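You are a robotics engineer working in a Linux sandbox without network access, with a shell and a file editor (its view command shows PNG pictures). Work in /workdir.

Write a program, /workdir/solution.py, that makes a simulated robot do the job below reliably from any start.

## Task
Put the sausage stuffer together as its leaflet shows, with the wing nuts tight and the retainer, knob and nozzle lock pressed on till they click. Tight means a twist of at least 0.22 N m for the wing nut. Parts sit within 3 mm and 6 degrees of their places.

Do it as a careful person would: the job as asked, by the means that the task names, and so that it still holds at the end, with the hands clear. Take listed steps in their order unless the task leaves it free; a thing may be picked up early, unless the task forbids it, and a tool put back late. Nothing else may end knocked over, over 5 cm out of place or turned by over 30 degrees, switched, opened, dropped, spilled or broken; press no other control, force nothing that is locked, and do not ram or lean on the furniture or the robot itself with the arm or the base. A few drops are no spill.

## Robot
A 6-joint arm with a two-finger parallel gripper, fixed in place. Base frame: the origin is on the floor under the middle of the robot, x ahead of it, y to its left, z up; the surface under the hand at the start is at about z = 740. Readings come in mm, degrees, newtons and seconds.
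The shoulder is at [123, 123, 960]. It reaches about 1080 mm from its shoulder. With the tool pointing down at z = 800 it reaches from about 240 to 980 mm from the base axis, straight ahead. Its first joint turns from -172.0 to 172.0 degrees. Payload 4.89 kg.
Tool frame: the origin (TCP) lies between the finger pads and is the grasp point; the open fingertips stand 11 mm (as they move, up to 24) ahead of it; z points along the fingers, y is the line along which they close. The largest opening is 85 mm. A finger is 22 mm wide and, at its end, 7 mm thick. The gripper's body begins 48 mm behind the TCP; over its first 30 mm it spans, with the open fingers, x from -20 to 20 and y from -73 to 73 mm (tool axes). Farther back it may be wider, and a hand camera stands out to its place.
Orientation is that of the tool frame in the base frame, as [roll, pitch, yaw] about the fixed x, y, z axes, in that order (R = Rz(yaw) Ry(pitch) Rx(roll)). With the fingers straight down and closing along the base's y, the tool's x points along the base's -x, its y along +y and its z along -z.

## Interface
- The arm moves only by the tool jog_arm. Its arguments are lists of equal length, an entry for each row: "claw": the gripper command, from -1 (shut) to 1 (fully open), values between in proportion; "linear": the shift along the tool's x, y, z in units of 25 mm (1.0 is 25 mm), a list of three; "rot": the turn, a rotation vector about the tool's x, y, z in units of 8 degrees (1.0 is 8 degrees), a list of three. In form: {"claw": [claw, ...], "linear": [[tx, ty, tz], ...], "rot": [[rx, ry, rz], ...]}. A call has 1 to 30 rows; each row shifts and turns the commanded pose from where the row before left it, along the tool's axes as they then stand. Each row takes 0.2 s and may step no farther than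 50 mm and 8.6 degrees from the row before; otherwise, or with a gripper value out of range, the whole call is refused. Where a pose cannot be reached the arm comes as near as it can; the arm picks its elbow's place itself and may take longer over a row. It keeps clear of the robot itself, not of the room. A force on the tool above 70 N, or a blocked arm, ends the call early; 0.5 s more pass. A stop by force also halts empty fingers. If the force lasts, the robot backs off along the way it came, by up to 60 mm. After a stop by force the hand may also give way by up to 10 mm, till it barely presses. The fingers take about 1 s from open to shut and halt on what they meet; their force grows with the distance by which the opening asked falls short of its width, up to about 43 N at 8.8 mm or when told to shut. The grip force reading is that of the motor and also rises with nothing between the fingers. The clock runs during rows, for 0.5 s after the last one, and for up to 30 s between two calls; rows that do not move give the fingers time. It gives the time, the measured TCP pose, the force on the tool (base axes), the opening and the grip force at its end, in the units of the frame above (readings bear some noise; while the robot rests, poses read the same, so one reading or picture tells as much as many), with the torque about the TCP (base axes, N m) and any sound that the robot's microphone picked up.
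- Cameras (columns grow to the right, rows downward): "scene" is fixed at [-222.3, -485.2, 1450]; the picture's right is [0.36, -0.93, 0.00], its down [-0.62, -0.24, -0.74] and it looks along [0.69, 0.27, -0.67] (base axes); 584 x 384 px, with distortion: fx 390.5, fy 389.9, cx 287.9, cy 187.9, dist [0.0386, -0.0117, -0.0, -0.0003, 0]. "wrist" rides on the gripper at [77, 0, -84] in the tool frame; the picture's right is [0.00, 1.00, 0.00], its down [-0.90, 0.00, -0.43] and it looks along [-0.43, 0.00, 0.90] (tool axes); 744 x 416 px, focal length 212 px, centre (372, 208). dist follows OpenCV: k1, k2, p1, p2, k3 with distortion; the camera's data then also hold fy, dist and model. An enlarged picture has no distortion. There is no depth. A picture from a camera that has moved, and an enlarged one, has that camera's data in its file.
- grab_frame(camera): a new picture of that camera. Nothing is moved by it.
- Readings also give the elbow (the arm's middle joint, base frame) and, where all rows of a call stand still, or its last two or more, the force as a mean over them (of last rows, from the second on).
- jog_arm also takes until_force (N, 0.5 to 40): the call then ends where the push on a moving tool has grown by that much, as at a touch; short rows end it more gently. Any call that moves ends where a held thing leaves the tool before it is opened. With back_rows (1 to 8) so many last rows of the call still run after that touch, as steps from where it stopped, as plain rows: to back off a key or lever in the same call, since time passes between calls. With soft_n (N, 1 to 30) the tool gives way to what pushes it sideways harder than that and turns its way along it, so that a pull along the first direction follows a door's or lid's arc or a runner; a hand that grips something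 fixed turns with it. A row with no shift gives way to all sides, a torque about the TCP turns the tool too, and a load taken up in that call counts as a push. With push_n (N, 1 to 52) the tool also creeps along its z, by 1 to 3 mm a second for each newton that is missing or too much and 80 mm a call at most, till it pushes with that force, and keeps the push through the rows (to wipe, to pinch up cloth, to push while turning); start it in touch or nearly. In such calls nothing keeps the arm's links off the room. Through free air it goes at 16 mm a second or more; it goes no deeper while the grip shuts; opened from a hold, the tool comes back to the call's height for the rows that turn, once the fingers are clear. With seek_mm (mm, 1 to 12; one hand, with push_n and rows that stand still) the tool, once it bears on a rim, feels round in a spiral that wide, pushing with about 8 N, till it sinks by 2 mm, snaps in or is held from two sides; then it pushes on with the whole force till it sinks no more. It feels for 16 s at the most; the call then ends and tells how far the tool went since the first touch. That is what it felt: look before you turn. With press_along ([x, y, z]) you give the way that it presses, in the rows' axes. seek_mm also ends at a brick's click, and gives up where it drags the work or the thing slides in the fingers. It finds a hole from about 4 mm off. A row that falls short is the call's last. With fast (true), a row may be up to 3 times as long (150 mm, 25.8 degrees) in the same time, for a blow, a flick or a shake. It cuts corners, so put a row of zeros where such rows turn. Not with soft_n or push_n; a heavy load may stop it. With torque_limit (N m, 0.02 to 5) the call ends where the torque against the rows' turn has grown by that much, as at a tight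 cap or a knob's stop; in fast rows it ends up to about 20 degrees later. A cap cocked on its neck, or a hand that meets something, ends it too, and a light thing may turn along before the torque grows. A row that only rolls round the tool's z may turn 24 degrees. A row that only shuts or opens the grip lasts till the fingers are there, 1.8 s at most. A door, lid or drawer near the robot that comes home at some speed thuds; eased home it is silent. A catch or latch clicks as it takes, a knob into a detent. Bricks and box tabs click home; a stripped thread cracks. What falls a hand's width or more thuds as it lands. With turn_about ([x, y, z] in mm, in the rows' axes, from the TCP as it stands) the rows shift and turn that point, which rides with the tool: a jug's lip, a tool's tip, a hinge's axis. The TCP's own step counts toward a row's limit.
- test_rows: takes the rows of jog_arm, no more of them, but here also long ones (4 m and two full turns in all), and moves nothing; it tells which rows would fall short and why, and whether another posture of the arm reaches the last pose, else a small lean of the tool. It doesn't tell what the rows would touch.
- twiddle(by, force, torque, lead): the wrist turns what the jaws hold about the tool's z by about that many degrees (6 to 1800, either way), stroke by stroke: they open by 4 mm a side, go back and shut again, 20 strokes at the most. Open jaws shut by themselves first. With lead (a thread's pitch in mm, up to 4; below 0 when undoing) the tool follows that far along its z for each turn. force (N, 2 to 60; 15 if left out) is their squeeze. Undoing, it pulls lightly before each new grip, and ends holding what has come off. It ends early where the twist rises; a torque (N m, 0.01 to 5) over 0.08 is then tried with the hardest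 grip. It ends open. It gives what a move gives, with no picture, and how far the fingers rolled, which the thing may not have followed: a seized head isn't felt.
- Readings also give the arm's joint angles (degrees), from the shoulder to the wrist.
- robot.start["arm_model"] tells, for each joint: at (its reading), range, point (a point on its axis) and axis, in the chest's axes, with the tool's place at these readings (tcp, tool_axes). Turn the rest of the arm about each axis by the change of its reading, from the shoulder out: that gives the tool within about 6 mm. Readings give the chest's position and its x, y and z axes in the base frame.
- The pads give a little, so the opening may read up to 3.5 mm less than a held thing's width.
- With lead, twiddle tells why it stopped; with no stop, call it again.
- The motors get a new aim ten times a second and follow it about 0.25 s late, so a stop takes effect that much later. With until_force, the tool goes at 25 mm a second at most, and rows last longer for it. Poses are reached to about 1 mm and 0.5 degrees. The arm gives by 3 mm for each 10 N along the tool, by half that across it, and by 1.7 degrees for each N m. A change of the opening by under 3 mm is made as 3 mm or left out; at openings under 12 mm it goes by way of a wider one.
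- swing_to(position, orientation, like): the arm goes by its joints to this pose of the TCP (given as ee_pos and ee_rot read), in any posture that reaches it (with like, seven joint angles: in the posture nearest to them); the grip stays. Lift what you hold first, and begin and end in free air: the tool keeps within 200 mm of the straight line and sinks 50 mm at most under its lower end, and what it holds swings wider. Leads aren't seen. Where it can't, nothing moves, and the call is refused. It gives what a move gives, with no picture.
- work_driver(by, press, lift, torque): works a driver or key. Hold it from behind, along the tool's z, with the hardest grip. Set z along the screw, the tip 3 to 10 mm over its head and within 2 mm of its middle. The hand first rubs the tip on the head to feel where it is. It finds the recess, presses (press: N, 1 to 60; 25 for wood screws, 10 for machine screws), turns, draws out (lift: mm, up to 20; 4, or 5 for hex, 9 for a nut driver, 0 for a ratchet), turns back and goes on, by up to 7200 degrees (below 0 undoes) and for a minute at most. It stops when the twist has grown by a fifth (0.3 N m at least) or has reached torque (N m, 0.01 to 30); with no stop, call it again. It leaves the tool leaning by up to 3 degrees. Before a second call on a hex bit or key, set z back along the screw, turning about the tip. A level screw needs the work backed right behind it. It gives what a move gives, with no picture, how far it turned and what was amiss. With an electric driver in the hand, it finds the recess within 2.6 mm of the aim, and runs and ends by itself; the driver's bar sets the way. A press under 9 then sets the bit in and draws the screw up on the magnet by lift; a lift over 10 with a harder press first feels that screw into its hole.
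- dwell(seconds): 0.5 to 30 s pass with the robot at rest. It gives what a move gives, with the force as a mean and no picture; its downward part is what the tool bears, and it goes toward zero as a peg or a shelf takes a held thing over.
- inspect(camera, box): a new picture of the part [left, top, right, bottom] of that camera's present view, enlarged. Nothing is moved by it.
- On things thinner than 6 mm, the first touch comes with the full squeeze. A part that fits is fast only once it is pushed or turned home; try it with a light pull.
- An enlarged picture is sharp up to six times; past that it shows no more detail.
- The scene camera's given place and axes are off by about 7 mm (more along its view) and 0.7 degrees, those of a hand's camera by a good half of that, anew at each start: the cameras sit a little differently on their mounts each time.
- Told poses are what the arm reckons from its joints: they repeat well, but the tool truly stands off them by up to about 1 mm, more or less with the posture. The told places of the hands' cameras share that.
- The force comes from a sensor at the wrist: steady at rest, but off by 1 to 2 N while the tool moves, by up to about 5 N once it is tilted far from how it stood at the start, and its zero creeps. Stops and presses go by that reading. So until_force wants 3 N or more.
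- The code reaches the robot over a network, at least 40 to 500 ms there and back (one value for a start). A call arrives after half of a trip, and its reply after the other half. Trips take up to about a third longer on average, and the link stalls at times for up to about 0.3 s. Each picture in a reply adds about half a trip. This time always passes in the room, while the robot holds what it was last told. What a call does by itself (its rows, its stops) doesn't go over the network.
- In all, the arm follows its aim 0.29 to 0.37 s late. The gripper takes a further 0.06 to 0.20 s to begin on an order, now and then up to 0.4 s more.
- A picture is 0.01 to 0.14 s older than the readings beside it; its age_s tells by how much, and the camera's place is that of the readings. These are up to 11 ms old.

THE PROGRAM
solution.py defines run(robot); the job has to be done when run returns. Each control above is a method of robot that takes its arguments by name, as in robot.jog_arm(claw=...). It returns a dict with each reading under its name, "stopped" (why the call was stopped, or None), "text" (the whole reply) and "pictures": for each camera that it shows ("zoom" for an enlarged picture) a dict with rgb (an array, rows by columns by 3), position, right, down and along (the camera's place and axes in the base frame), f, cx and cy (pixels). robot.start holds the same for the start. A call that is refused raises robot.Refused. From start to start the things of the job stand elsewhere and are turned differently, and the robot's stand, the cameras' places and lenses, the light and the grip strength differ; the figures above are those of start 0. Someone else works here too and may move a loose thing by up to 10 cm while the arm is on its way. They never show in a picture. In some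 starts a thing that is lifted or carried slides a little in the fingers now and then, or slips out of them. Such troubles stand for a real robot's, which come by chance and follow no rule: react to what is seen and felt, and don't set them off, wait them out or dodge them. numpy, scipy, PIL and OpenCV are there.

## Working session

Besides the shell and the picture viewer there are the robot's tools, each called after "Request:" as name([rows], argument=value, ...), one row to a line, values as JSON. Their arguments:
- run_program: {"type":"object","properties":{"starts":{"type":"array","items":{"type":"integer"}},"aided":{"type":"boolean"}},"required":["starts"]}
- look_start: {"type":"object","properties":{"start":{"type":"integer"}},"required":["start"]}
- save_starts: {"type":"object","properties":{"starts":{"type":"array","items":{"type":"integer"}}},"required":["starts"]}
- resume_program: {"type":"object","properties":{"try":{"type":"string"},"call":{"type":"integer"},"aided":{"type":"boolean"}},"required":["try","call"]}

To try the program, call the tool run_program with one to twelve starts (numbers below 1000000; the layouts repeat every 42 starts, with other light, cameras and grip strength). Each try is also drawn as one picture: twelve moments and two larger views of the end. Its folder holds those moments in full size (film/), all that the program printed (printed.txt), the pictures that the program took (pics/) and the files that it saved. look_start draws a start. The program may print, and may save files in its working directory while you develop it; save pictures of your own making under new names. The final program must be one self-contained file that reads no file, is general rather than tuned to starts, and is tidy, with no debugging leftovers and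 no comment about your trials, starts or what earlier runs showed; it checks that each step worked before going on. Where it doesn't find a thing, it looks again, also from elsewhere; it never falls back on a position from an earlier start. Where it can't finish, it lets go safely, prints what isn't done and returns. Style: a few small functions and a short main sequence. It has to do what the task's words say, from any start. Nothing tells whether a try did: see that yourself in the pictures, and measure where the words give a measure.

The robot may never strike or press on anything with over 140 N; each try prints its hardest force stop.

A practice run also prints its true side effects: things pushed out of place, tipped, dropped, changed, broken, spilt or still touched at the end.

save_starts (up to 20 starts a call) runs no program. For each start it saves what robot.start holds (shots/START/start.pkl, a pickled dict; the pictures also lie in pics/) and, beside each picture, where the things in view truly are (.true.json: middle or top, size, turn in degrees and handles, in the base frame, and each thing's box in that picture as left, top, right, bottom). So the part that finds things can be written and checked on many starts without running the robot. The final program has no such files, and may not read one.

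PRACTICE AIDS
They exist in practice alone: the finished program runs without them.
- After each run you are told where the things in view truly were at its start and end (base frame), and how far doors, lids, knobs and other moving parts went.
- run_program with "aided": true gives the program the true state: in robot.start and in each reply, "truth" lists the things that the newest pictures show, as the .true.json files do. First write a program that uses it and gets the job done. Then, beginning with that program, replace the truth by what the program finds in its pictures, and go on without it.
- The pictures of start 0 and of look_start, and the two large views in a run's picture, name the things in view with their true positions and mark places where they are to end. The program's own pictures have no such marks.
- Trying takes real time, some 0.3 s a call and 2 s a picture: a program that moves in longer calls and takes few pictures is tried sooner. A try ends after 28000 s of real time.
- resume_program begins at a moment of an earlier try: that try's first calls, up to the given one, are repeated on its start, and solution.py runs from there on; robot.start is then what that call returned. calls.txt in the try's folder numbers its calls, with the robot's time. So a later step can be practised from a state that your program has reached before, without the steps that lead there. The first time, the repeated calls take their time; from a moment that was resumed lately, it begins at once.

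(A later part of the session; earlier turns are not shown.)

```bash
cd /workdir; ls -la . dev dev/src runs | head -100; cat dev/build.py; cat dev/load.py
```

```text
.:
total 56
drwxr-xr-x  7 agent agent  4096 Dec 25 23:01 .
drwxr-xr-x 22 root  root   4096 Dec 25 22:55 ..
drwxr-xr-x  3 agent agent  4096 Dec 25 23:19 dev
drwxr-xr-x  2 agent agent  4096 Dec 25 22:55 pics
drwxr-xr-x 19 agent agent  4096 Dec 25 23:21 runs
drwxr-xr-x 22 agent agent  4096 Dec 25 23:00 shots
-rw-r--r--  1 agent agent 25552 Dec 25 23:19 solution.py
drwxr-xr-x  3 agent agent  4096 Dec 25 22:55 start0

dev:
total 9080
drwxr-xr-x 3 agent agent    4096 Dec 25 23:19 .
drwxr-xr-x 7 agent agent    4096 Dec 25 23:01 ..
-rw-r--r-- 1 agent agent     310 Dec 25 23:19 build.py
-rw-r--r-- 1 agent agent    1147 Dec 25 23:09 conv.py
-rw-r--r-- 1 agent agent     339 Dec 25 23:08 crops.py
-rw-r--r-- 1 agent agent     808 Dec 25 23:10 dev1.py
-rw-r--r-- 1 agent agent    3072 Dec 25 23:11 dims.py
-rw-r--r-- 1 agent agent     980 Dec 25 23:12 dims2.py
-rw-r--r-- 1 agent agent    3915 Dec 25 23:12 dims3.py
-rw-r--r-- 1 agent agent    7635 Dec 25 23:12 geo.py
-rw-r--r-- 1 agent agent     715 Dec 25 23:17 grip.py
-rw-r--r-- 1 agent agent    2482 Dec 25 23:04 lib0.py
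-rw-r--r-- 1 agent agent    1396 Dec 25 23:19 load.py
-rw-r--r-- 1 agent agent 2030053 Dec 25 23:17 m.png
-rw-r--r-- 1 agent agent 3472111 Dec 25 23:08 m2.png
-rw-r--r-- 1 agent agent     685 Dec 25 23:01 mont.py
-rw-r--r-- 1 agent agent    1603 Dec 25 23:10 ortho.py
-rw-r--r-- 1 agent agent 3689231 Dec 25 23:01 s.png
-rw-r--r-- 1 agent agent     562 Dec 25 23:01 sheet.py
drwxr-xr-x 2 agent agent    4096 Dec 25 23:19 src
-rw-r--r-- 1 agent agent     767 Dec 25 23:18 t1.py
-rw-r--r-- 1 agent agent     375 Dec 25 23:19 t2.py
-rw-r--r-- 1 agent agent     520 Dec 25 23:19 t3.py
-rw-r--r-- 1 agent agent    1798 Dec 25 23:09 tri.py
-rw-r--r-- 1 agent agent    1010 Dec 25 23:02 truth.py
-rw-r--r-- 1 agent agent    2315 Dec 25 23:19 x_survey.py

dev/src:
total 40
drwxr-xr-x 2 agent agent 4096 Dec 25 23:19 .
drwxr-xr-x 3 agent agent 4096 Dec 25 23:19 ..
-rw-r--r-- 1 agent agent 6524 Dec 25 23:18 a_geometry.py
-rw-r--r-- 1 agent agent 1451 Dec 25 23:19 b_models.py
-rw-r--r-- 1 agent agent 5785 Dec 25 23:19 c_arm.py
-rw-r--r-- 1 agent agent 6265 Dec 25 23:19 d_vision.py
-rw-r--r-- 1 agent agent 3211 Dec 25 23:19 e_setup.py

runs:
total 76
drwxr-xr-x 19 agent agent 4096 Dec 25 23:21 .
drwxr-xr-x  7 agent agent 4096 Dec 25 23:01 ..
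drwxr-xr-x  3 agent agent 4096 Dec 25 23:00 002_start1
drwxr-xr-x  4 agent agent 4096 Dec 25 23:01 003_start0
drwxr-xr-x  4 agent agent 4096 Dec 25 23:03 004_start0
drwxr-xr-x  4 agent agent 4096 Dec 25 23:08 005_start0
drwxr-xr-x  4 agent agent 4096 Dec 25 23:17 006_start1
drwxr-xr-x  4 agent agent 4096 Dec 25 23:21 007_start0
drwxr-xr-x  4 agent agent 4096 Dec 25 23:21 007_start10
drwxr-xr-x  4 agent agent 4096 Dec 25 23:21 007_start11
drwxr-xr-x  4 agent agent 4096 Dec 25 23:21 007_start13
drwxr-xr-x  4 agent agent 4096 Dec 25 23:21 007_start17
drwxr-xr-x  4 agent agent 4096 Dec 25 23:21 007_start2
drwxr-xr-x  4 agent agent 4096 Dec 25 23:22 007_start3
drwxr-xr-x  4 agent agent 4096 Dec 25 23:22 007_start4
drwxr-xr-x  4 agent agent 4096 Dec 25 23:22 007_start5
drwxr-xr-x  4 agent agent 4096 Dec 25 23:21 007_start7
drwxr-xr-x  4 agent agent 4096 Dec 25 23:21 007_start8
drwxr-xr-x  4 agent agent 4096 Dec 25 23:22 007_start9
import sys,glob
parts=sorted(glob.glob('/workdir/dev/src/*.py'))
if len(sys.argv)>2: parts=[p for p in parts if p.split('/')[-1][0] in sys.argv[2]]
src=''.join(open(p).read() for p in parts).rstrip('\n')+'\n'
if len(sys.argv)>1: src+='\n\n'+open(sys.argv[1]).read()
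open('/workdir/solution.py','w').write(src)
import glob,pickle,sys,json,time
from PIL import Image,ImageDraw
for _p in sorted(glob.glob('/workdir/dev/src/*.py')): exec(compile(open(_p).read(),_p,'exec'))
np.set_printoptions(suppress=True,linewidth=200,precision=2)
def draw(view,items,gamma=0.7,scale=1):
    im=(255*(view.rgb/255.)**gamma).astype('u1')
    if scale!=1: im=cv2.resize(im,None,fx=scale,fy=scale,interpolation=cv2.INTER_CUBIC)
    for shape,pose in items:
        k=view.visible(shape,pose)
        if len(k):
            for u,v in ((view.project(shape,pose,k)[1]+.5)*scale).astype(int): im[v:v+1+(scale>1),u:u+1+(scale>1)]=(0,255,255)
    return im
def crop(view,shape,pose,size=300,show=True,pad=.6):
    im=draw(view,[(shape,pose)] if show else [],scale=2);uv=view.locate(carry(pose,shape.skin))*2;c=(uv.min(0)+uv.max(0))/2;r=min((uv.max(0)-uv.min(0)).max()*pad,800)
    return Image.fromarray(im).crop((c[0]-r,c[1]-r,c[0]+r,c[1]+r)).resize((size,size),Image.LANCZOS).rotate(180)
def sheet(ims,cols,out='/workdir/dev/m.png',labels=None):
    ims=[Image.fromarray(i) if isinstance(i,np.ndarray) else i for i in ims]
    w=max(i.width for i in ims);h=max(i.height for i in ims);S=Image.new('RGB',(cols*w,h*((len(ims)+cols-1)//cols)))
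    for k,im in enumerate(ims):
        S.paste(im,(k%cols*w,k//cols*h))
        if labels: ImageDraw.Draw(S).text((k%cols*w+3,k//cols*h+2),str(labels[k]),fill=(255,255,0))
    S.save(out)
```

```bash
cd /workdir/dev; cat src/a_geometry.py src/b_models.py src/c_arm.py
```

```text
"""Assembles the sausage stuffer in the order of its leaflet.

Lengths are in mm and angles in degrees; a pose is a 4 x 4 matrix in the robot's base frame.
"""
import itertools

import cv2
import numpy as np
from scipy.spatial.transform import Rotation

X, Y, Z = np.eye(3)
TABLE_TOP, MAT_TOP, PLATE_TOP = 740.0, 750.0, 756.0


class Trouble(Exception):
    """A step did not go as planned."""


# ---------------------------------------------------------------- poses

def turn(vector):
    """Rotation matrix of a rotation vector."""
    return cv2.Rodrigues(np.radians(np.asarray(vector, float)))[0]


def twist(matrix):
    """Rotation vector of a rotation matrix."""
    return Rotation.from_matrix(matrix[:3, :3]).as_rotvec(degrees=True)


def frame(origin=(0, 0, 0), axes=None):
    pose = np.eye(4)
    pose[:3, 3] = origin
    if axes is not None:
        pose[:3, :3] = axes
    return pose


def spin(angle, axis=Z):
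    return frame(axes=turn(angle * axis))


def inverse(pose):
    return frame(-pose[:3, :3].T @ pose[:3, 3], pose[:3, :3].T)


def carry(pose, points):
    return np.asarray(points, float) @ pose[:3, :3].T + pose[:3, 3]


def raised(pose, height):
    return frame(height * Z) @ pose


def norm(vectors):
    return np.linalg.norm(vectors, axis=-1)


def unit(vectors):
    return vectors / (norm(vectors)[..., None] + 1e-12)


def heading(vector):
    return np.degrees(np.arctan2(vector[1], vector[0]))


def angle_between(a, b):
    return np.degrees(np.arccos(np.clip(unit(a) @ unit(b), -1, 1)))


# ---------------------------------------------------------------- solids
# An edge sample is a row (point, tangent, radius); with a radius it stands for the outline of a rod.

def line_samples(a, b, radius, step):
    a, b = np.array(a, float), np.array(b, float)
    count = max(1, round(norm(b - a) / step))
    points = a + np.outer((np.arange(count) + 0.5) / count, b - a)
    sides = (radius, -radius) if radius else (0,)
    return np.vstack([np.c_[points, np.tile([*unit(b - a), r], (count, 1))] for r in sides])


def circle_samples(centre, radius, step):
    count = max(8, round(2 * np.pi * radius / step))
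    angle = (np.arange(count) + 0.5) * 2 * np.pi / count
    c, s, zero = np.cos(angle), np.sin(angle), np.zeros(count)
    return np.c_[np.asarray(centre) + radius * np.c_[c, s, zero], -s, c, zero, zero]


class Tube:
    """An upright cylinder, with a bore and a bevel (width, height) round its top if given."""

    def __init__(self, radius, bottom, top, bore=0, at=(0, 0), bevel=(0, 0)):
        self.radius, self.bottom, self.top = radius, bottom, top
        self.bore, self.at, self.bevel = bore, at, bevel

    def distance(self, points):
        r, z = np.hypot(points[..., 0] - self.at[0], points[..., 1] - self.at[1]), points[..., 2]
        a = np.maximum(r - self.radius, self.bore - r) if self.bore else r - self.radius
        b = np.maximum(self.bottom - z, z - self.top)
        gap = np.hypot(np.maximum(a, 0), np.maximum(b, 0)) + np.minimum(np.maximum(a, b), 0)
        width, height = self.bevel
        if width:
            slope = ((r - self.radius + width) * height + (z - self.top) * width) / np.hypot(width, height)
            gap = np.maximum(gap, slope)
        return gap

    def edges(self, step):
        width, height = self.bevel
        rings = [(self.radius, self.bottom), (self.radius, self.top - height)]
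        rings += [(self.radius - width, self.top)] if width else []
        rings += [(self.bore, self.bottom), (self.bore, self.top)] if self.bore else []
        sides = line_samples([*self.at, self.bottom], [*self.at, self.top - height], self.radius, step)
        return np.vstack([sides] + [circle_samples([*self.at, z], r, step) for r, z in rings])


class Block:
    """A box over three ranges, its edges rounded by `soft`."""

    def __init__(self, xs, ys, zs, soft=0):
        low, high = np.sort([xs, ys, zs]).T
        self.centre, self.half, self.soft = (low + high) / 2, (high - low) / 2 - soft, soft

    def distance(self, points):
        q = np.abs(points - self.centre) - self.half
        return norm(np.maximum(q, 0)) + np.minimum(q.max(-1), 0) - self.soft

    def edges(self, step):
        lines = []
        for axis, signs in itertools.product(range(3), itertools.product((-1, 1), repeat=2)):
            ends = [self.centre + self.half * np.insert(signs, axis, end) for end in (-1, 1)]
            lines.append(line_samples(*ends, self.soft, step))
        return np.vstack(lines)


class Shape:
    """A union of solids; `marks` are further level circles (centre, radius) that show on it."""

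    def __init__(self, *solids, marks=(), step=1.5):
        self.solids = solids
        samples = np.vstack([s.edges(step) for s in solids] + [circle_samples(*m, step) for m in marks])
        self.points, self.tangents, self.radii = samples[:, :3], samples[:, 3:6], samples[:, 6]
        self.skin = np.vstack([self.outline(eye)[0] for eye in 1e4 * np.array([X + Z, Y + Z])])
        low, high = self.skin.min(0), self.skin.max(0)
        self.centre, self.reach = (low + high) / 2, norm(high - low) / 2

    def distance(self, points):
        return np.min([s.distance(points) for s in self.solids], axis=0)

    def outline(self, eye, pick=slice(None)):
        """Points and tangents of the edges as they lie for a viewer at `eye`."""
        points, tangents, radii = self.points[pick], self.tangents[pick], self.radii[pick, None]
        toward = eye - points
        toward -= tangents * (toward * tangents).sum(-1, keepdims=True)
        far = norm(toward)[..., None] + 1e-9
        sine = np.clip(radii / far, -1, 1)
        aside = sine * toward + np.sqrt(1 - sine ** 2) * np.cross(tangents, toward)
        return points + radii * aside / far, tangents

    def hides(self, points, eye):
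        """Which of the points this shape hides from `eye`."""
        rays, depth = unit(eye - points), np.full(len(points), 0.7)
        nearest = ((self.centre - points) * rays).sum(1)
        end = np.minimum(norm(eye - points), nearest + self.reach)
        hidden = np.zeros(len(points), bool)
        live = np.flatnonzero(norm(points + rays * nearest[:, None] - self.centre) < self.reach + 1)
        while len(live):
            gap = self.distance(points[live] + rays[live] * depth[live, None])
            hidden[live] = gap < -0.1
            depth[live] += np.maximum(gap, 0) + 0.8 + 0.02 * depth[live]
            live = live[~hidden[live] & (depth[live] < end[live])]
        return hidden


# ---------------------------------------------------------------- the kit
# The base's frame lies on its plate between the posts: x to the right, y to the back, z up.

SIDES = (1, -1)
POST_X, PEG_X, PEG_Y = 62, 82, -73
BASE = Shape(Block((-110, 110), (-105, 55), (-12.5, 0), 3),
             *[Tube(6.4, 0, 156.3, at=(s * POST_X, 0), bevel=(0.5, 0.5)) for s in SIDES],
             *[Tube(3.9, 156.3, 184.5, at=(s * POST_X, 0), bevel=(0.8, 0.8)) for s in SIDES],
             Tube(6.55, 0, 20.5, at=(-PEG_X, PEG_Y), bevel=(1.2, 1.2)),
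             Tube(3.45, 0, 20.5, at=(PEG_X, PEG_Y), bevel=(1.2, 1.2)), step=3)


# ---------------------------------------------------------------- the gripper, in the tool's frame

CAMERA_MOUNT = frame((77, 0, -84.2), turn(90 * Z) @ turn(-25.5 * X))


def fingertip(gap):
    """How far the fingertips stand ahead of the TCP at this opening."""
    return np.sqrt(57.15 ** 2 - (gap / 2 - 5.2) ** 2) - 32.3


def finger_shape(gap):
    """The fingers as they block the hand camera's view."""
    tip, inner = fingertip(gap), gap / 2
    pads = [Block((-12, 12), (s * (inner - 0.5), s * (inner + 8)), (tip - 38, tip + 1)) for s in SIDES]
    backs = [Block((-9, 9), (s * (inner + 6), s * (inner + 15)), (tip - 40, tip - 5)) for s in SIDES]
    links = [Block((-18, 18), (s * inner, s * 75), (-90, tip - 36)) for s in SIDES]
    return Shape(*pads, *backs, *links, Block((-21, 21), (-45, 45), (-90, -46)), step=50)


# ---------------------------------------------------------------- the arm

class Chain:
    """Kinematics of the arm in its elbow-up posture, with the lengths taken from the arm model."""

    def __init__(self, start):
        model = start["arm_model"]
        points = np.array(model["point"]) + start["chest position"]
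        side = np.array(model["axis"][1])
        flat = points - np.outer(points @ side, side)
        self.root, self.offset = points[0], (points[5] - points[0]) @ side
        self.upper, self.fore = norm(flat[3] - flat[1]), norm(flat[4] - flat[3])
        wrist = points[5] + np.array(model["axis"][5]) * ((points[6] - points[5]) @ model["axis"][5])
        self.link = norm(wrist - points[5])
        self.tool = norm(np.add(model["tcp"], start["chest position"]) - wrist)
        self.limits = np.delete(np.array(model["range"], float), 2, axis=0)

    def joints(self, pose):
        """Joint angles that reach the pose, or None."""
        x_axis, z_axis = pose[:3, 0], pose[:3, 2]
        wrist = pose[:3, 3] - self.tool * z_axis - self.root
        square = wrist[0] ** 2 + wrist[1] ** 2 - self.offset ** 2
        if square < 100 ** 2:
            return None
        base = heading(wrist) - heading([np.sqrt(square), self.offset])
        out, side = turn(base * Z).T[:2]
        link = unit(np.cross(z_axis, side))
        ahead, up = np.sqrt(square) - self.link * link @ out, wrist[2] - self.link * link[2]
        cosine = (ahead ** 2 + up ** 2 - self.upper ** 2 - self.fore ** 2) / (2 * self.upper * self.fore)
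        if abs(cosine) > 1:
            return None
        bend = np.arccos(cosine)
        shoulder = heading([up, ahead]) - heading([self.upper + self.fore * cosine, self.fore * np.sin(bend)])
        elbow = np.degrees(bend)
        return np.array([base, shoulder, elbow, shoulder + elbow - heading([link @ out, -link[2]]),
                         90 + heading([z_axis @ np.cross(side, link), -z_axis @ side]),
                         heading([-link @ x_axis, -np.cross(z_axis, link) @ x_axis])])

    def links(self, joints):
        """The tool's pose, and the places of the shoulder, the elbow and the three wrist joints."""
        base, shoulder, elbow, pitch, yaw, roll = joints
        axes = turn(base * Z)
        elbow_at = self.root + axes @ turn(shoulder * Y) @ (self.upper * Z)
        first = elbow_at + axes @ turn((shoulder + elbow) * Y) @ (self.fore * Z)
        second = first + self.offset * axes[:, 1]
        axes = axes @ turn((shoulder + elbow - pitch) * Y)
        third = second + self.link * axes[:, 0]
        axes = axes @ turn((90 - yaw) * X) @ turn(180 * Y) @ turn(roll * Z)
        return frame(third + self.tool * axes[:, 2], axes), np.array([self.root, elbow_at, first, second, third])


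class Arm:
    """Moves the tool through poses, keeping count of the pose that was last commanded."""

    def __init__(self, robot):
        self.robot, self.chain, self.claw = robot, Chain(robot.start), 1.0
        self.note(robot.start)
        self.aim = self.pose

    def note(self, reading):
        self.reading, self.gap = reading, reading["finger_gap"]
        self.pose = frame(reading["ee_pos"], Rotation.from_euler("xyz", reading["ee_rot"], degrees=True).as_matrix())
        self.joints = np.delete(reading["joint angles"], 2)
        return reading

    @staticmethod
    def steps(start, poses, stride, swing=8.0):
        """Rows (shift, turn) that lead straight from pose to pose."""
        rows = []
        for end in poses:
            shift, rotation = end[:3, 3] - start[:3, 3], twist(inverse(start) @ end)
            count = int(np.ceil(max(norm(shift) / stride, norm(rotation) / swing, 0.1)))
            rows += [((start[:3, :3] @ turn(rotation * i / count)).T @ shift / count, rotation / count)
                     for i in range(count)]
            start = end
        return rows

    def arguments(self, rows):
        return dict(claw=[self.claw] * len(rows), linear=[(shift / 25).tolist() for shift, _ in rows],
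                    rot=[(rotation / 8).tolist() for _, rotation in rows])

    def follow(self, poses, stride=48.0, pause=0, **options):
        """Go through the poses, then stand for `pause` rows. Returns the last reading."""
        rows = self.steps(self.aim, poses, stride) + [(0 * Z, 0 * Z)] * pause
        for first in range(0, len(rows), 30):
            self.note(self.robot.jog_arm(**self.arguments(rows[first:first + 30]), **options))
            if self.reading["stopped"]:
                break
        self.aim = poses[-1] if poses else self.aim
        miss = inverse(self.aim) @ self.pose
        if self.reading["stopped"] or norm(miss[:3, 3]) > 3 or norm(twist(miss)) > 1.5:
            self.aim = self.pose
        return self.reading

    def can_follow(self, poses):
        """Whether the robot itself sees no bar to going through the poses."""
        keep = np.unique(np.linspace(0, len(poses) - 1, min(len(poses), 30)).round().astype(int))
        rows = self.steps(self.aim, [poses[i] for i in keep], 1e4, 360)
        return "would fall short" not in self.robot.test_rows(**self.arguments(rows))

    def sweep(self, start, end):
        """Poses on the way from start to end with all joints turning evenly."""
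        a, b = self.chain.joints(start), self.chain.joints(end)
        count = int(np.ceil(max(norm(end[:3, 3] - start[:3, 3]) / 40, np.abs(b - a).max() / 7, 1)))
        while True:
            poses = [self.chain.links(a + (b - a) * (i + 1) / count)[0] for i in range(count)]
            if len(self.steps(start, poses, 48)) == count:
                return poses
            count += 1

    def open_to(self, gap):
        self.claw = float(np.clip(gap / 42.6 - 1, -1, 1))
        return self.follow([], pause=1)
```

```bash
cd /workdir/dev; cat src/d_vision.py src/e_setup.py x_survey.py; cat truth.py ortho.py
```

```text
# ---------------------------------------------------------------- pictures

class View:
    """One picture, the pose of its camera, and what stands in the way of that camera."""

    def __init__(self, picture, tool=None, mount=None, blockers=()):
        self.rgb, self.blockers, self.tool = picture["rgb"], list(blockers), tool
        self.image = cv2.GaussianBlur(self.rgb.astype("f4"), (0, 0), 0.8)
        self.f, self.centre = picture["f"], np.array([picture["cx"], picture["cy"]]) - 0.5
        self.size = np.array(self.rgb.shape[1::-1])
        axes = Rotation.from_matrix(np.array([picture["right"], picture["down"], picture["along"]]).T).as_matrix()
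        self.pose = frame(picture["position"], axes)
        if tool is not None:
            # The camera's axes are told more finely than the tool's.
            self.tool = frame(tool[:3, 3], axes @ CAMERA_MOUNT[:3, :3].T)
            self.pose = self.tool @ mount

    def pixels(self, local):
        return self.f * local[..., :2] / np.maximum(local[..., 2:], 1e-3) + self.centre

    def locate(self, points):
        return self.pixels(carry(inverse(self.pose), points))

    def frames(self, pixels, margin=3):
        return ((pixels > margin) & (pixels < self.size - 1 - margin)).all(-1)

    def on_level(self, pixels, height):
        """Where the pixels' rays meet a level plane."""
        flat = (np.asarray(pixels, float) - self.centre) / self.f
        rays = np.concatenate([flat, np.ones_like(flat[..., :1])], -1) @ self.pose[:3, :3].T
        return self.pose[:3, 3] + rays * (height - self.pose[2, 3]) / np.minimum(rays[..., 2:], -1e-3)

    def sample(self, pixels):
        return cv2.remap(self.image, pixels.astype("f4"), None, cv2.INTER_LINEAR, borderMode=cv2.BORDER_REPLICATE)

    def visible(self, shape, pose):
        """Indices of the shape's edge samples that this view would show."""
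        eye = carry(inverse(pose), self.pose[:3, 3])
        points, tangents = shape.outline(eye)
        crosswise = np.abs((unit(eye - points) * tangents).sum(1)) < 0.95
        keep = np.flatnonzero(crosswise & self.frames(self.locate(carry(pose, points))))
        keep = keep[~shape.hides(points[keep], eye)]
        for other, place in self.blockers:
            into = inverse(place) @ pose
            keep = keep[~other.hides(carry(into, points[keep]), carry(into, eye))]
        return keep

    def project(self, shape, pose, pick):
        """Edge samples in the camera's frame, their pixels, and their normals in the picture."""
        into = inverse(self.pose) @ pose
        points, tangents = shape.outline(inverse(into)[:3, 3], pick)
        local, tangents = carry(into, points), tangents @ into[:3, :3].T
        along = unit(tangents[:, :2] - local[:, :2] * tangents[:, 2:] / local[:, 2:])
        return local, self.pixels(local), along[:, ::-1] * [-1, 1]

    def search(self, pixels, normals, reach):
        """Offset along each normal to the likeliest edge within about `reach` pixels, and its strength (0 to 1)."""
        steps = np.arange(-np.ceil(reach) - 2, np.ceil(reach) + 3)
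        lines = pixels[:, None] + steps[:, None] * normals[:, None]
        along = normals[:, None, ::-1] * [-1, 1]
        profile = sum(self.sample(lines + k * along) for k in (-1.5, 0, 1.5)) / 3
        slope = norm(profile[:, 2:] - profile[:, :-2]) / 2
        before, peak, after = slope[:, :-2], slope[:, 1:-1], slope[:, 2:]
        strength = peak ** 2 / (peak + 1.5 + 0.02 * norm(profile[:, 2:-2])) ** 2 * ((peak >= before) & (peak > after))
        offset = steps[2:-2] + np.clip(0.5 * (after - before) / np.maximum(2 * peak - before - after, 1e-6), -1, 1)
        best = np.arange(len(pixels)), (strength * np.exp(-(offset / reach) ** 2)).argmax(1)
        return offset[best], strength[best]


def edge_equations(view, shape, pose, pick, reach):
    """Weighted equations for small shifts and turns of the shape and of the camera, each in its own frame."""
    local, pixels, normals = view.project(shape, pose, pick)
    offset, strength = view.search(pixels, normals, reach)
    pull = view.f / local[:, 2:] * np.c_[normals, -(normals * local[:, :2]).sum(1) / local[:, 2]]
    into = inverse(pose) @ view.pose
    own, lever = pull @ into[:3, :3].T, carry(into, local) - shape.centre
    rows = np.c_[own, np.radians(np.cross(lever, own)), -pull, -np.radians(np.cross(local, pull)), offset]
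    return rows * np.sqrt(strength / (1 + (2.5 * offset / reach) ** 2))[:, None]


def nudged(pose, change, centre=0 * Z):
    """The pose shifted and turned (about `centre`) in its own frame."""
    return pose @ frame(centre + change[:3], turn(change[3:6])) @ frame(-centre)


def solve(rows, drift, spread):
    """Least-squares change, held by a prior of width `spread` from which the estimate is `drift` away."""
    a, b, stiffness = rows[:, :len(spread)], rows[:, -1], 1 / np.square(spread)
    return np.linalg.solve(a.T @ a + np.diag(stiffness), a.T @ b - stiffness * drift)


def fit(shape, pose, views, reaches=(3, 2, 1, 0.6, 0.4), spread=(3, 3, 3, 8, 8, 8)):
    """Bring the shape's edges onto those in the pictures; `reaches` are the search widths in mm."""
    drift = np.zeros(6)
    for reach in reaches:
        picks = [(view, view.visible(shape, pose)) for view in views]
        for _ in range(2):
            rows = [edge_equations(view, shape, pose, pick, max(1.5, reach * view.f / norm(view.pose[:3, 3] - pose[:3, 3])))
                    for view, pick in picks if len(pick)]
            if not rows:
                return pose
            change = solve(np.vstack(rows), drift, spread)
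            pose, drift = nudged(pose, change, shape.centre), drift + change
    return pose


def agreement(shape, pose, views):
    """The share (0 to 1) of the shape's visible edges that the pictures bear out."""
    marks = [np.zeros(20)]
    for view in views:
        pick = view.visible(shape, pose)
        if len(pick):
            local, pixels, normals = view.project(shape, pose, pick)
            reach = max(1.2, 0.5 * view.f / local[:, 2].mean())
            offset, strength = view.search(pixels, normals, reach)
            marks.append(np.minimum(strength / 0.4, 1) * (np.abs(offset) < reach))
    return np.concatenate(marks).mean()


# ---------------------------------------------------------------- looking

def tool_axes(toward, tilt=0.0):
    """Fingers down with the camera facing the heading `toward`, then swung that way by `tilt`."""
    return turn(toward * Z) @ turn((180 - tilt) * Y)


def viewpoint(target, toward, pitch, distance, tilt=None):
    """Tool pose whose camera sees the target along the heading `toward`, `pitch` away from straight down."""
    axes = tool_axes(toward, pitch - 15 if tilt is None else tilt)
    return frame(target - distance * tool_axes(toward, pitch)[:, 2] - axes @ CAMERA_MOUNT[:3, 3], axes)


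class Eye:
    """The hand camera."""

    def __init__(self, arm):
        self.arm, self.mount = arm, CAMERA_MOUNT
        picture = arm.robot.start["pictures"]["wrist"]
        self.f, self.size = picture["f"], np.array(picture["rgb"].shape[1::-1])

    def shoot(self, target, radius):
        """A picture that is enlarged to hold a ball of this radius round the target."""
        local = carry(inverse(self.arm.pose @ self.mount), target)
        zoom = np.clip(self.size[1] / 2 / (self.f * radius * norm(local) / local[2] ** 2), 1.05, 6)
        half = self.size / 2 / zoom
        middle = np.clip(self.size / 2 + self.f * local[:2] / local[2], half, self.size - half)
        reply = self.arm.robot.inspect(camera="wrist", box=np.r_[middle - half, middle + half].tolist())
        return View(reply["pictures"]["zoom"], self.arm.pose, self.mount, [(finger_shape(self.arm.gap), self.arm.pose)])

    def calibrate(self, base, views):
        """Find the base's pose and the camera's seat on the hand together. Returns the base's pose."""
        drift, spread = np.zeros(12), (20, 20, 2, 0.02, 0.02, 10, 10, 10, 10, 1, 1, 1)
        for reach in (12, 8, 6, 4, 3, 2, 2, 1.5, 1.5, 1.5):
            rows = [edge_equations(view, BASE, base, view.visible(BASE, base), reach) for view in views]
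            change = solve(np.vstack(rows), drift, spread)
            base, self.mount, drift = nudged(base, change, BASE.centre), nudged(self.mount, change[6:]), drift + change
            for view in views:
                view.pose = view.tool @ self.mount
        return base


def red_plate(view):
    """Rough pose of the base from the largest red patch of its size, or None."""
    red, green, blue = np.moveaxis(view.image + 4, 2, 0)
    mask = ((red > 1.65 * green) & (red > 1.65 * blue) & (green < 1.35 * blue)).astype("u1")
    mask = cv2.morphologyEx(mask, cv2.MORPH_CLOSE, np.ones((7, 7), "u1"))
    mask = cv2.morphologyEx(mask, cv2.MORPH_OPEN, np.ones((9, 9), "u1"))
    outlines = cv2.findContours(mask, cv2.RETR_EXTERNAL, cv2.CHAIN_APPROX_NONE)[0]
    for outline in sorted(outlines, key=cv2.contourArea, reverse=True):
        corners = cv2.boxPoints(cv2.minAreaRect(view.on_level(outline[:, 0], PLATE_TOP - 3)[:, :2].astype("f4")))
        short, long = sorted([corners[1] - corners[0], corners[2] - corners[1]], key=norm)
        if 130 < norm(short) < 200 and 195 < norm(long) < 270:
            middle = corners.mean(0)
            back = heading(short * np.sign(short @ middle))
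            return frame([*middle, PLATE_TOP], turn((back - 90) * Z)) @ frame(25 * Y)
    return None

import pickle, time
def run(robot):
    arm = Arm(robot); eye = Eye(arm); log = []
    def go(p):
        if arm.chain.joints(p) is None: print('no ik'); return False
        path = arm.sweep(arm.aim, p)
        if not arm.can_follow(path): print('cannot'); return False
        arm.follow(path, pause=3); print(arm.reading['time'], np.round(arm.pose[:3,3]), np.round(arm.pose[:3,3]-p[:3,3],1)); return True
    def shoot(t, r, tag):
        v = eye.shoot(t, r); log.append((tag, dict(rgb=v.rgb, f=v.f, cx=v.centre[0]+.5, cy=v.centre[1]+.5, position=v.pose[:3,3], right=(v.tool@CAMERA_MOUNT)[:3,0], down=(v.tool@CAMERA_MOUNT)[:3,1], along=(v.tool@CAMERA_MOUNT)[:3,2]), v.tool, arm.gap)); return v
    base = [b for b in (red_plate(View(robot.start['pictures'][c])) for c in ('wrist','scene')) if b is not None][0]
    arm.follow([raised(arm.pose, 1100-arm.pose[2,3])])
    back = heading(base[:3,1])
    go(viewpoint(carry(base,(0,-25,0)), back, 12, 410))
    v = shoot(carry(base,(0,-25,20)), 130, 'first'); base = red_plate(v)
    base = fit(BASE, base, [v], (10,6,3,2), (20,20,2,.02,.02,10)); back = heading(base[:3,1])
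    views = [v]; mid = carry(base,(0,-25,70))
    for yaw,pitch,dist,tilt in [(80,45,400,30),(80,5,340,0),(0,60,330,35),(0,10,280,-20),(-80,5,340,0),(-80,45,400,30)]:
        if go(viewpoint(mid, back+yaw, pitch, dist, tilt)): views.append(shoot(mid,135,'cal'))
    base = eye.calibrate(base, views)
    print('base', base[:3,3].round(2), heading(base[:3,0]), 'mount', (inverse(CAMERA_MOUNT)@eye.mount)[:3,3].round(2), twist(inverse(CAMERA_MOUNT)@eye.mount).round(2), agreement(BASE,base,views))
    for s in (1,-1):
        for cx,cy in ((210,-120),(380,-120)):
            cam = carry(base,(s*cx,cy,400)); ax = tool_axes(back,-5)
            for k in range(8):
                p = frame(cam-ax@CAMERA_MOUNT[:3,3]-k*30*unit(cam*[1,1,0]),ax); q = arm.chain.joints(p)
                if q is not None and q[2]>15: break
            if go(p):
                shoot(carry(base,(s*300,-140,0)),135,'survey'); shoot(carry(base,(s*300,20,0)),135,'survey')
    arm.follow([], pause=1); shoot(carry(arm.pose,(0,0,0)),40,'fingers')
    sc = robot.inspect(camera='scene', box=[0,0,584,384])['pictures']['zoom']
    pickle.dump(dict(log=log, base=base, mount=eye.mount, scene=sc), open('log.pkl','wb'))
import json,pickle,numpy as np
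def truth(i):
    T=[]
    for c in ('scene','wrist'):
        for t in json.load(open(f'/workdir/shots/{i}/pics/000_{c}.true.json'))['things']:
            if not any(t['name']==u['name'] and t['centre']==u['centre'] for u in T): T.append(t)
    return T
if __name__=='__main__':
    from collections import defaultdict
    D=defaultdict(list)
    for i in range(20):
        for t in truth(i): D[t['name']].append((i,t))
        d=pickle.load(open(f'shots/{i}/start.pkl','rb'))
        p=d['pictures']
        print(i,d['ee_pos'],d['ee_rot'],d['chest position'],p['scene']['position'],p['scene']['f'],p['scene']['rgb'].shape,p['wrist']['f'],p['wrist']['rgb'].shape,'dist' in p['wrist'], d['arm_model']['point'][0])
    for n,L in D.items():
        print(n,len(L),set(tuple(t['size']) for i,t in L), set(k for i,t in L for k in t)-{'name','centre','size','yaw','tilt','foot_top_z','box'})
        print('   ',' '.join(f"{i}:{t['tilt']}/{t['foot_top_z'][0]:.0f}" for i,t in L))
import numpy as np,pickle,cv2
from scipy.spatial.transform import Rotation as Rot
from PIL import Image,ImageDraw
HE=np.array([-0.995,-4.5,-2.11,-0.232,0.044,-0.235])
def cam(p,x=HE):
    R=np.array([p['right'],p['down'],p['along']]).T; return R@Rot.from_rotvec(np.radians(x[3:])).as_matrix(),p['position']+R@x[:3]
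def rect(p,o,ex,ey,w,h,s,grid=10):
    R,t=cam(p);u,v=np.meshgrid((np.arange(w*s)+.5)/s-w/2,h/2-(np.arange(h*s)+.5)/s)
    X=(np.array(o)+u[...,None]*ex+v[...,None]*ey-t)@R
    im=cv2.remap(p['rgb'],(p['f']*X[...,0]/X[...,2]+p['cx']-.5).astype('f4'),(p['f']*X[...,1]/X[...,2]+p['cy']-.5).astype('f4'),cv2.INTER_CUBIC)
    im=Image.fromarray((255*(im/255.)**.65).astype('u1'));d=ImageDraw.Draw(im)
    for a in range(-500,500,grid):
        for b in range(-500,500,grid):
            x,y=(a+w/2)*s,(h/2-b)*s
            d.line([x-2,y,x+2,y],fill=(0,255,255));d.line([x,y-2,x,y+2],fill=(0,255,255))
        d.text(((a+w/2)*s,0),str(a),fill=(255,255,0));d.text((0,(h/2-a)*s),str(a),fill=(255,255,0))
    return im
if __name__=='__main__':
    L=[l for l in pickle.load(open('runs/005_start0/log.pkl','rb')) if l['tag']=='base']
    h=np.radians(-45.9);ey=np.array([np.cos(h),np.sin(h),0]);ex=np.cross(ey,[0,0,1]);o=np.array([604,-232,754.])
    S=Image.new('RGB',(1500,1100))
    S.paste(rect(L[0]['pic'],o,ex,ey,250,190,3,20),(0,0));S.paste(rect(L[3]['pic'],o,ex,ey,250,190,3,20),(750,0))
    S.paste(rect(L[11]['pic'],o-ey*55,ex,np.array([0,0,1.]),250,80,3,10),(0,580))
    S.paste(rect(L[13]['pic'],o+ey*25+[0,0,140],ex,np.array([0,0,1.]),180,130,4,10),(750,580))
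    S.save('dev/m.png')
```

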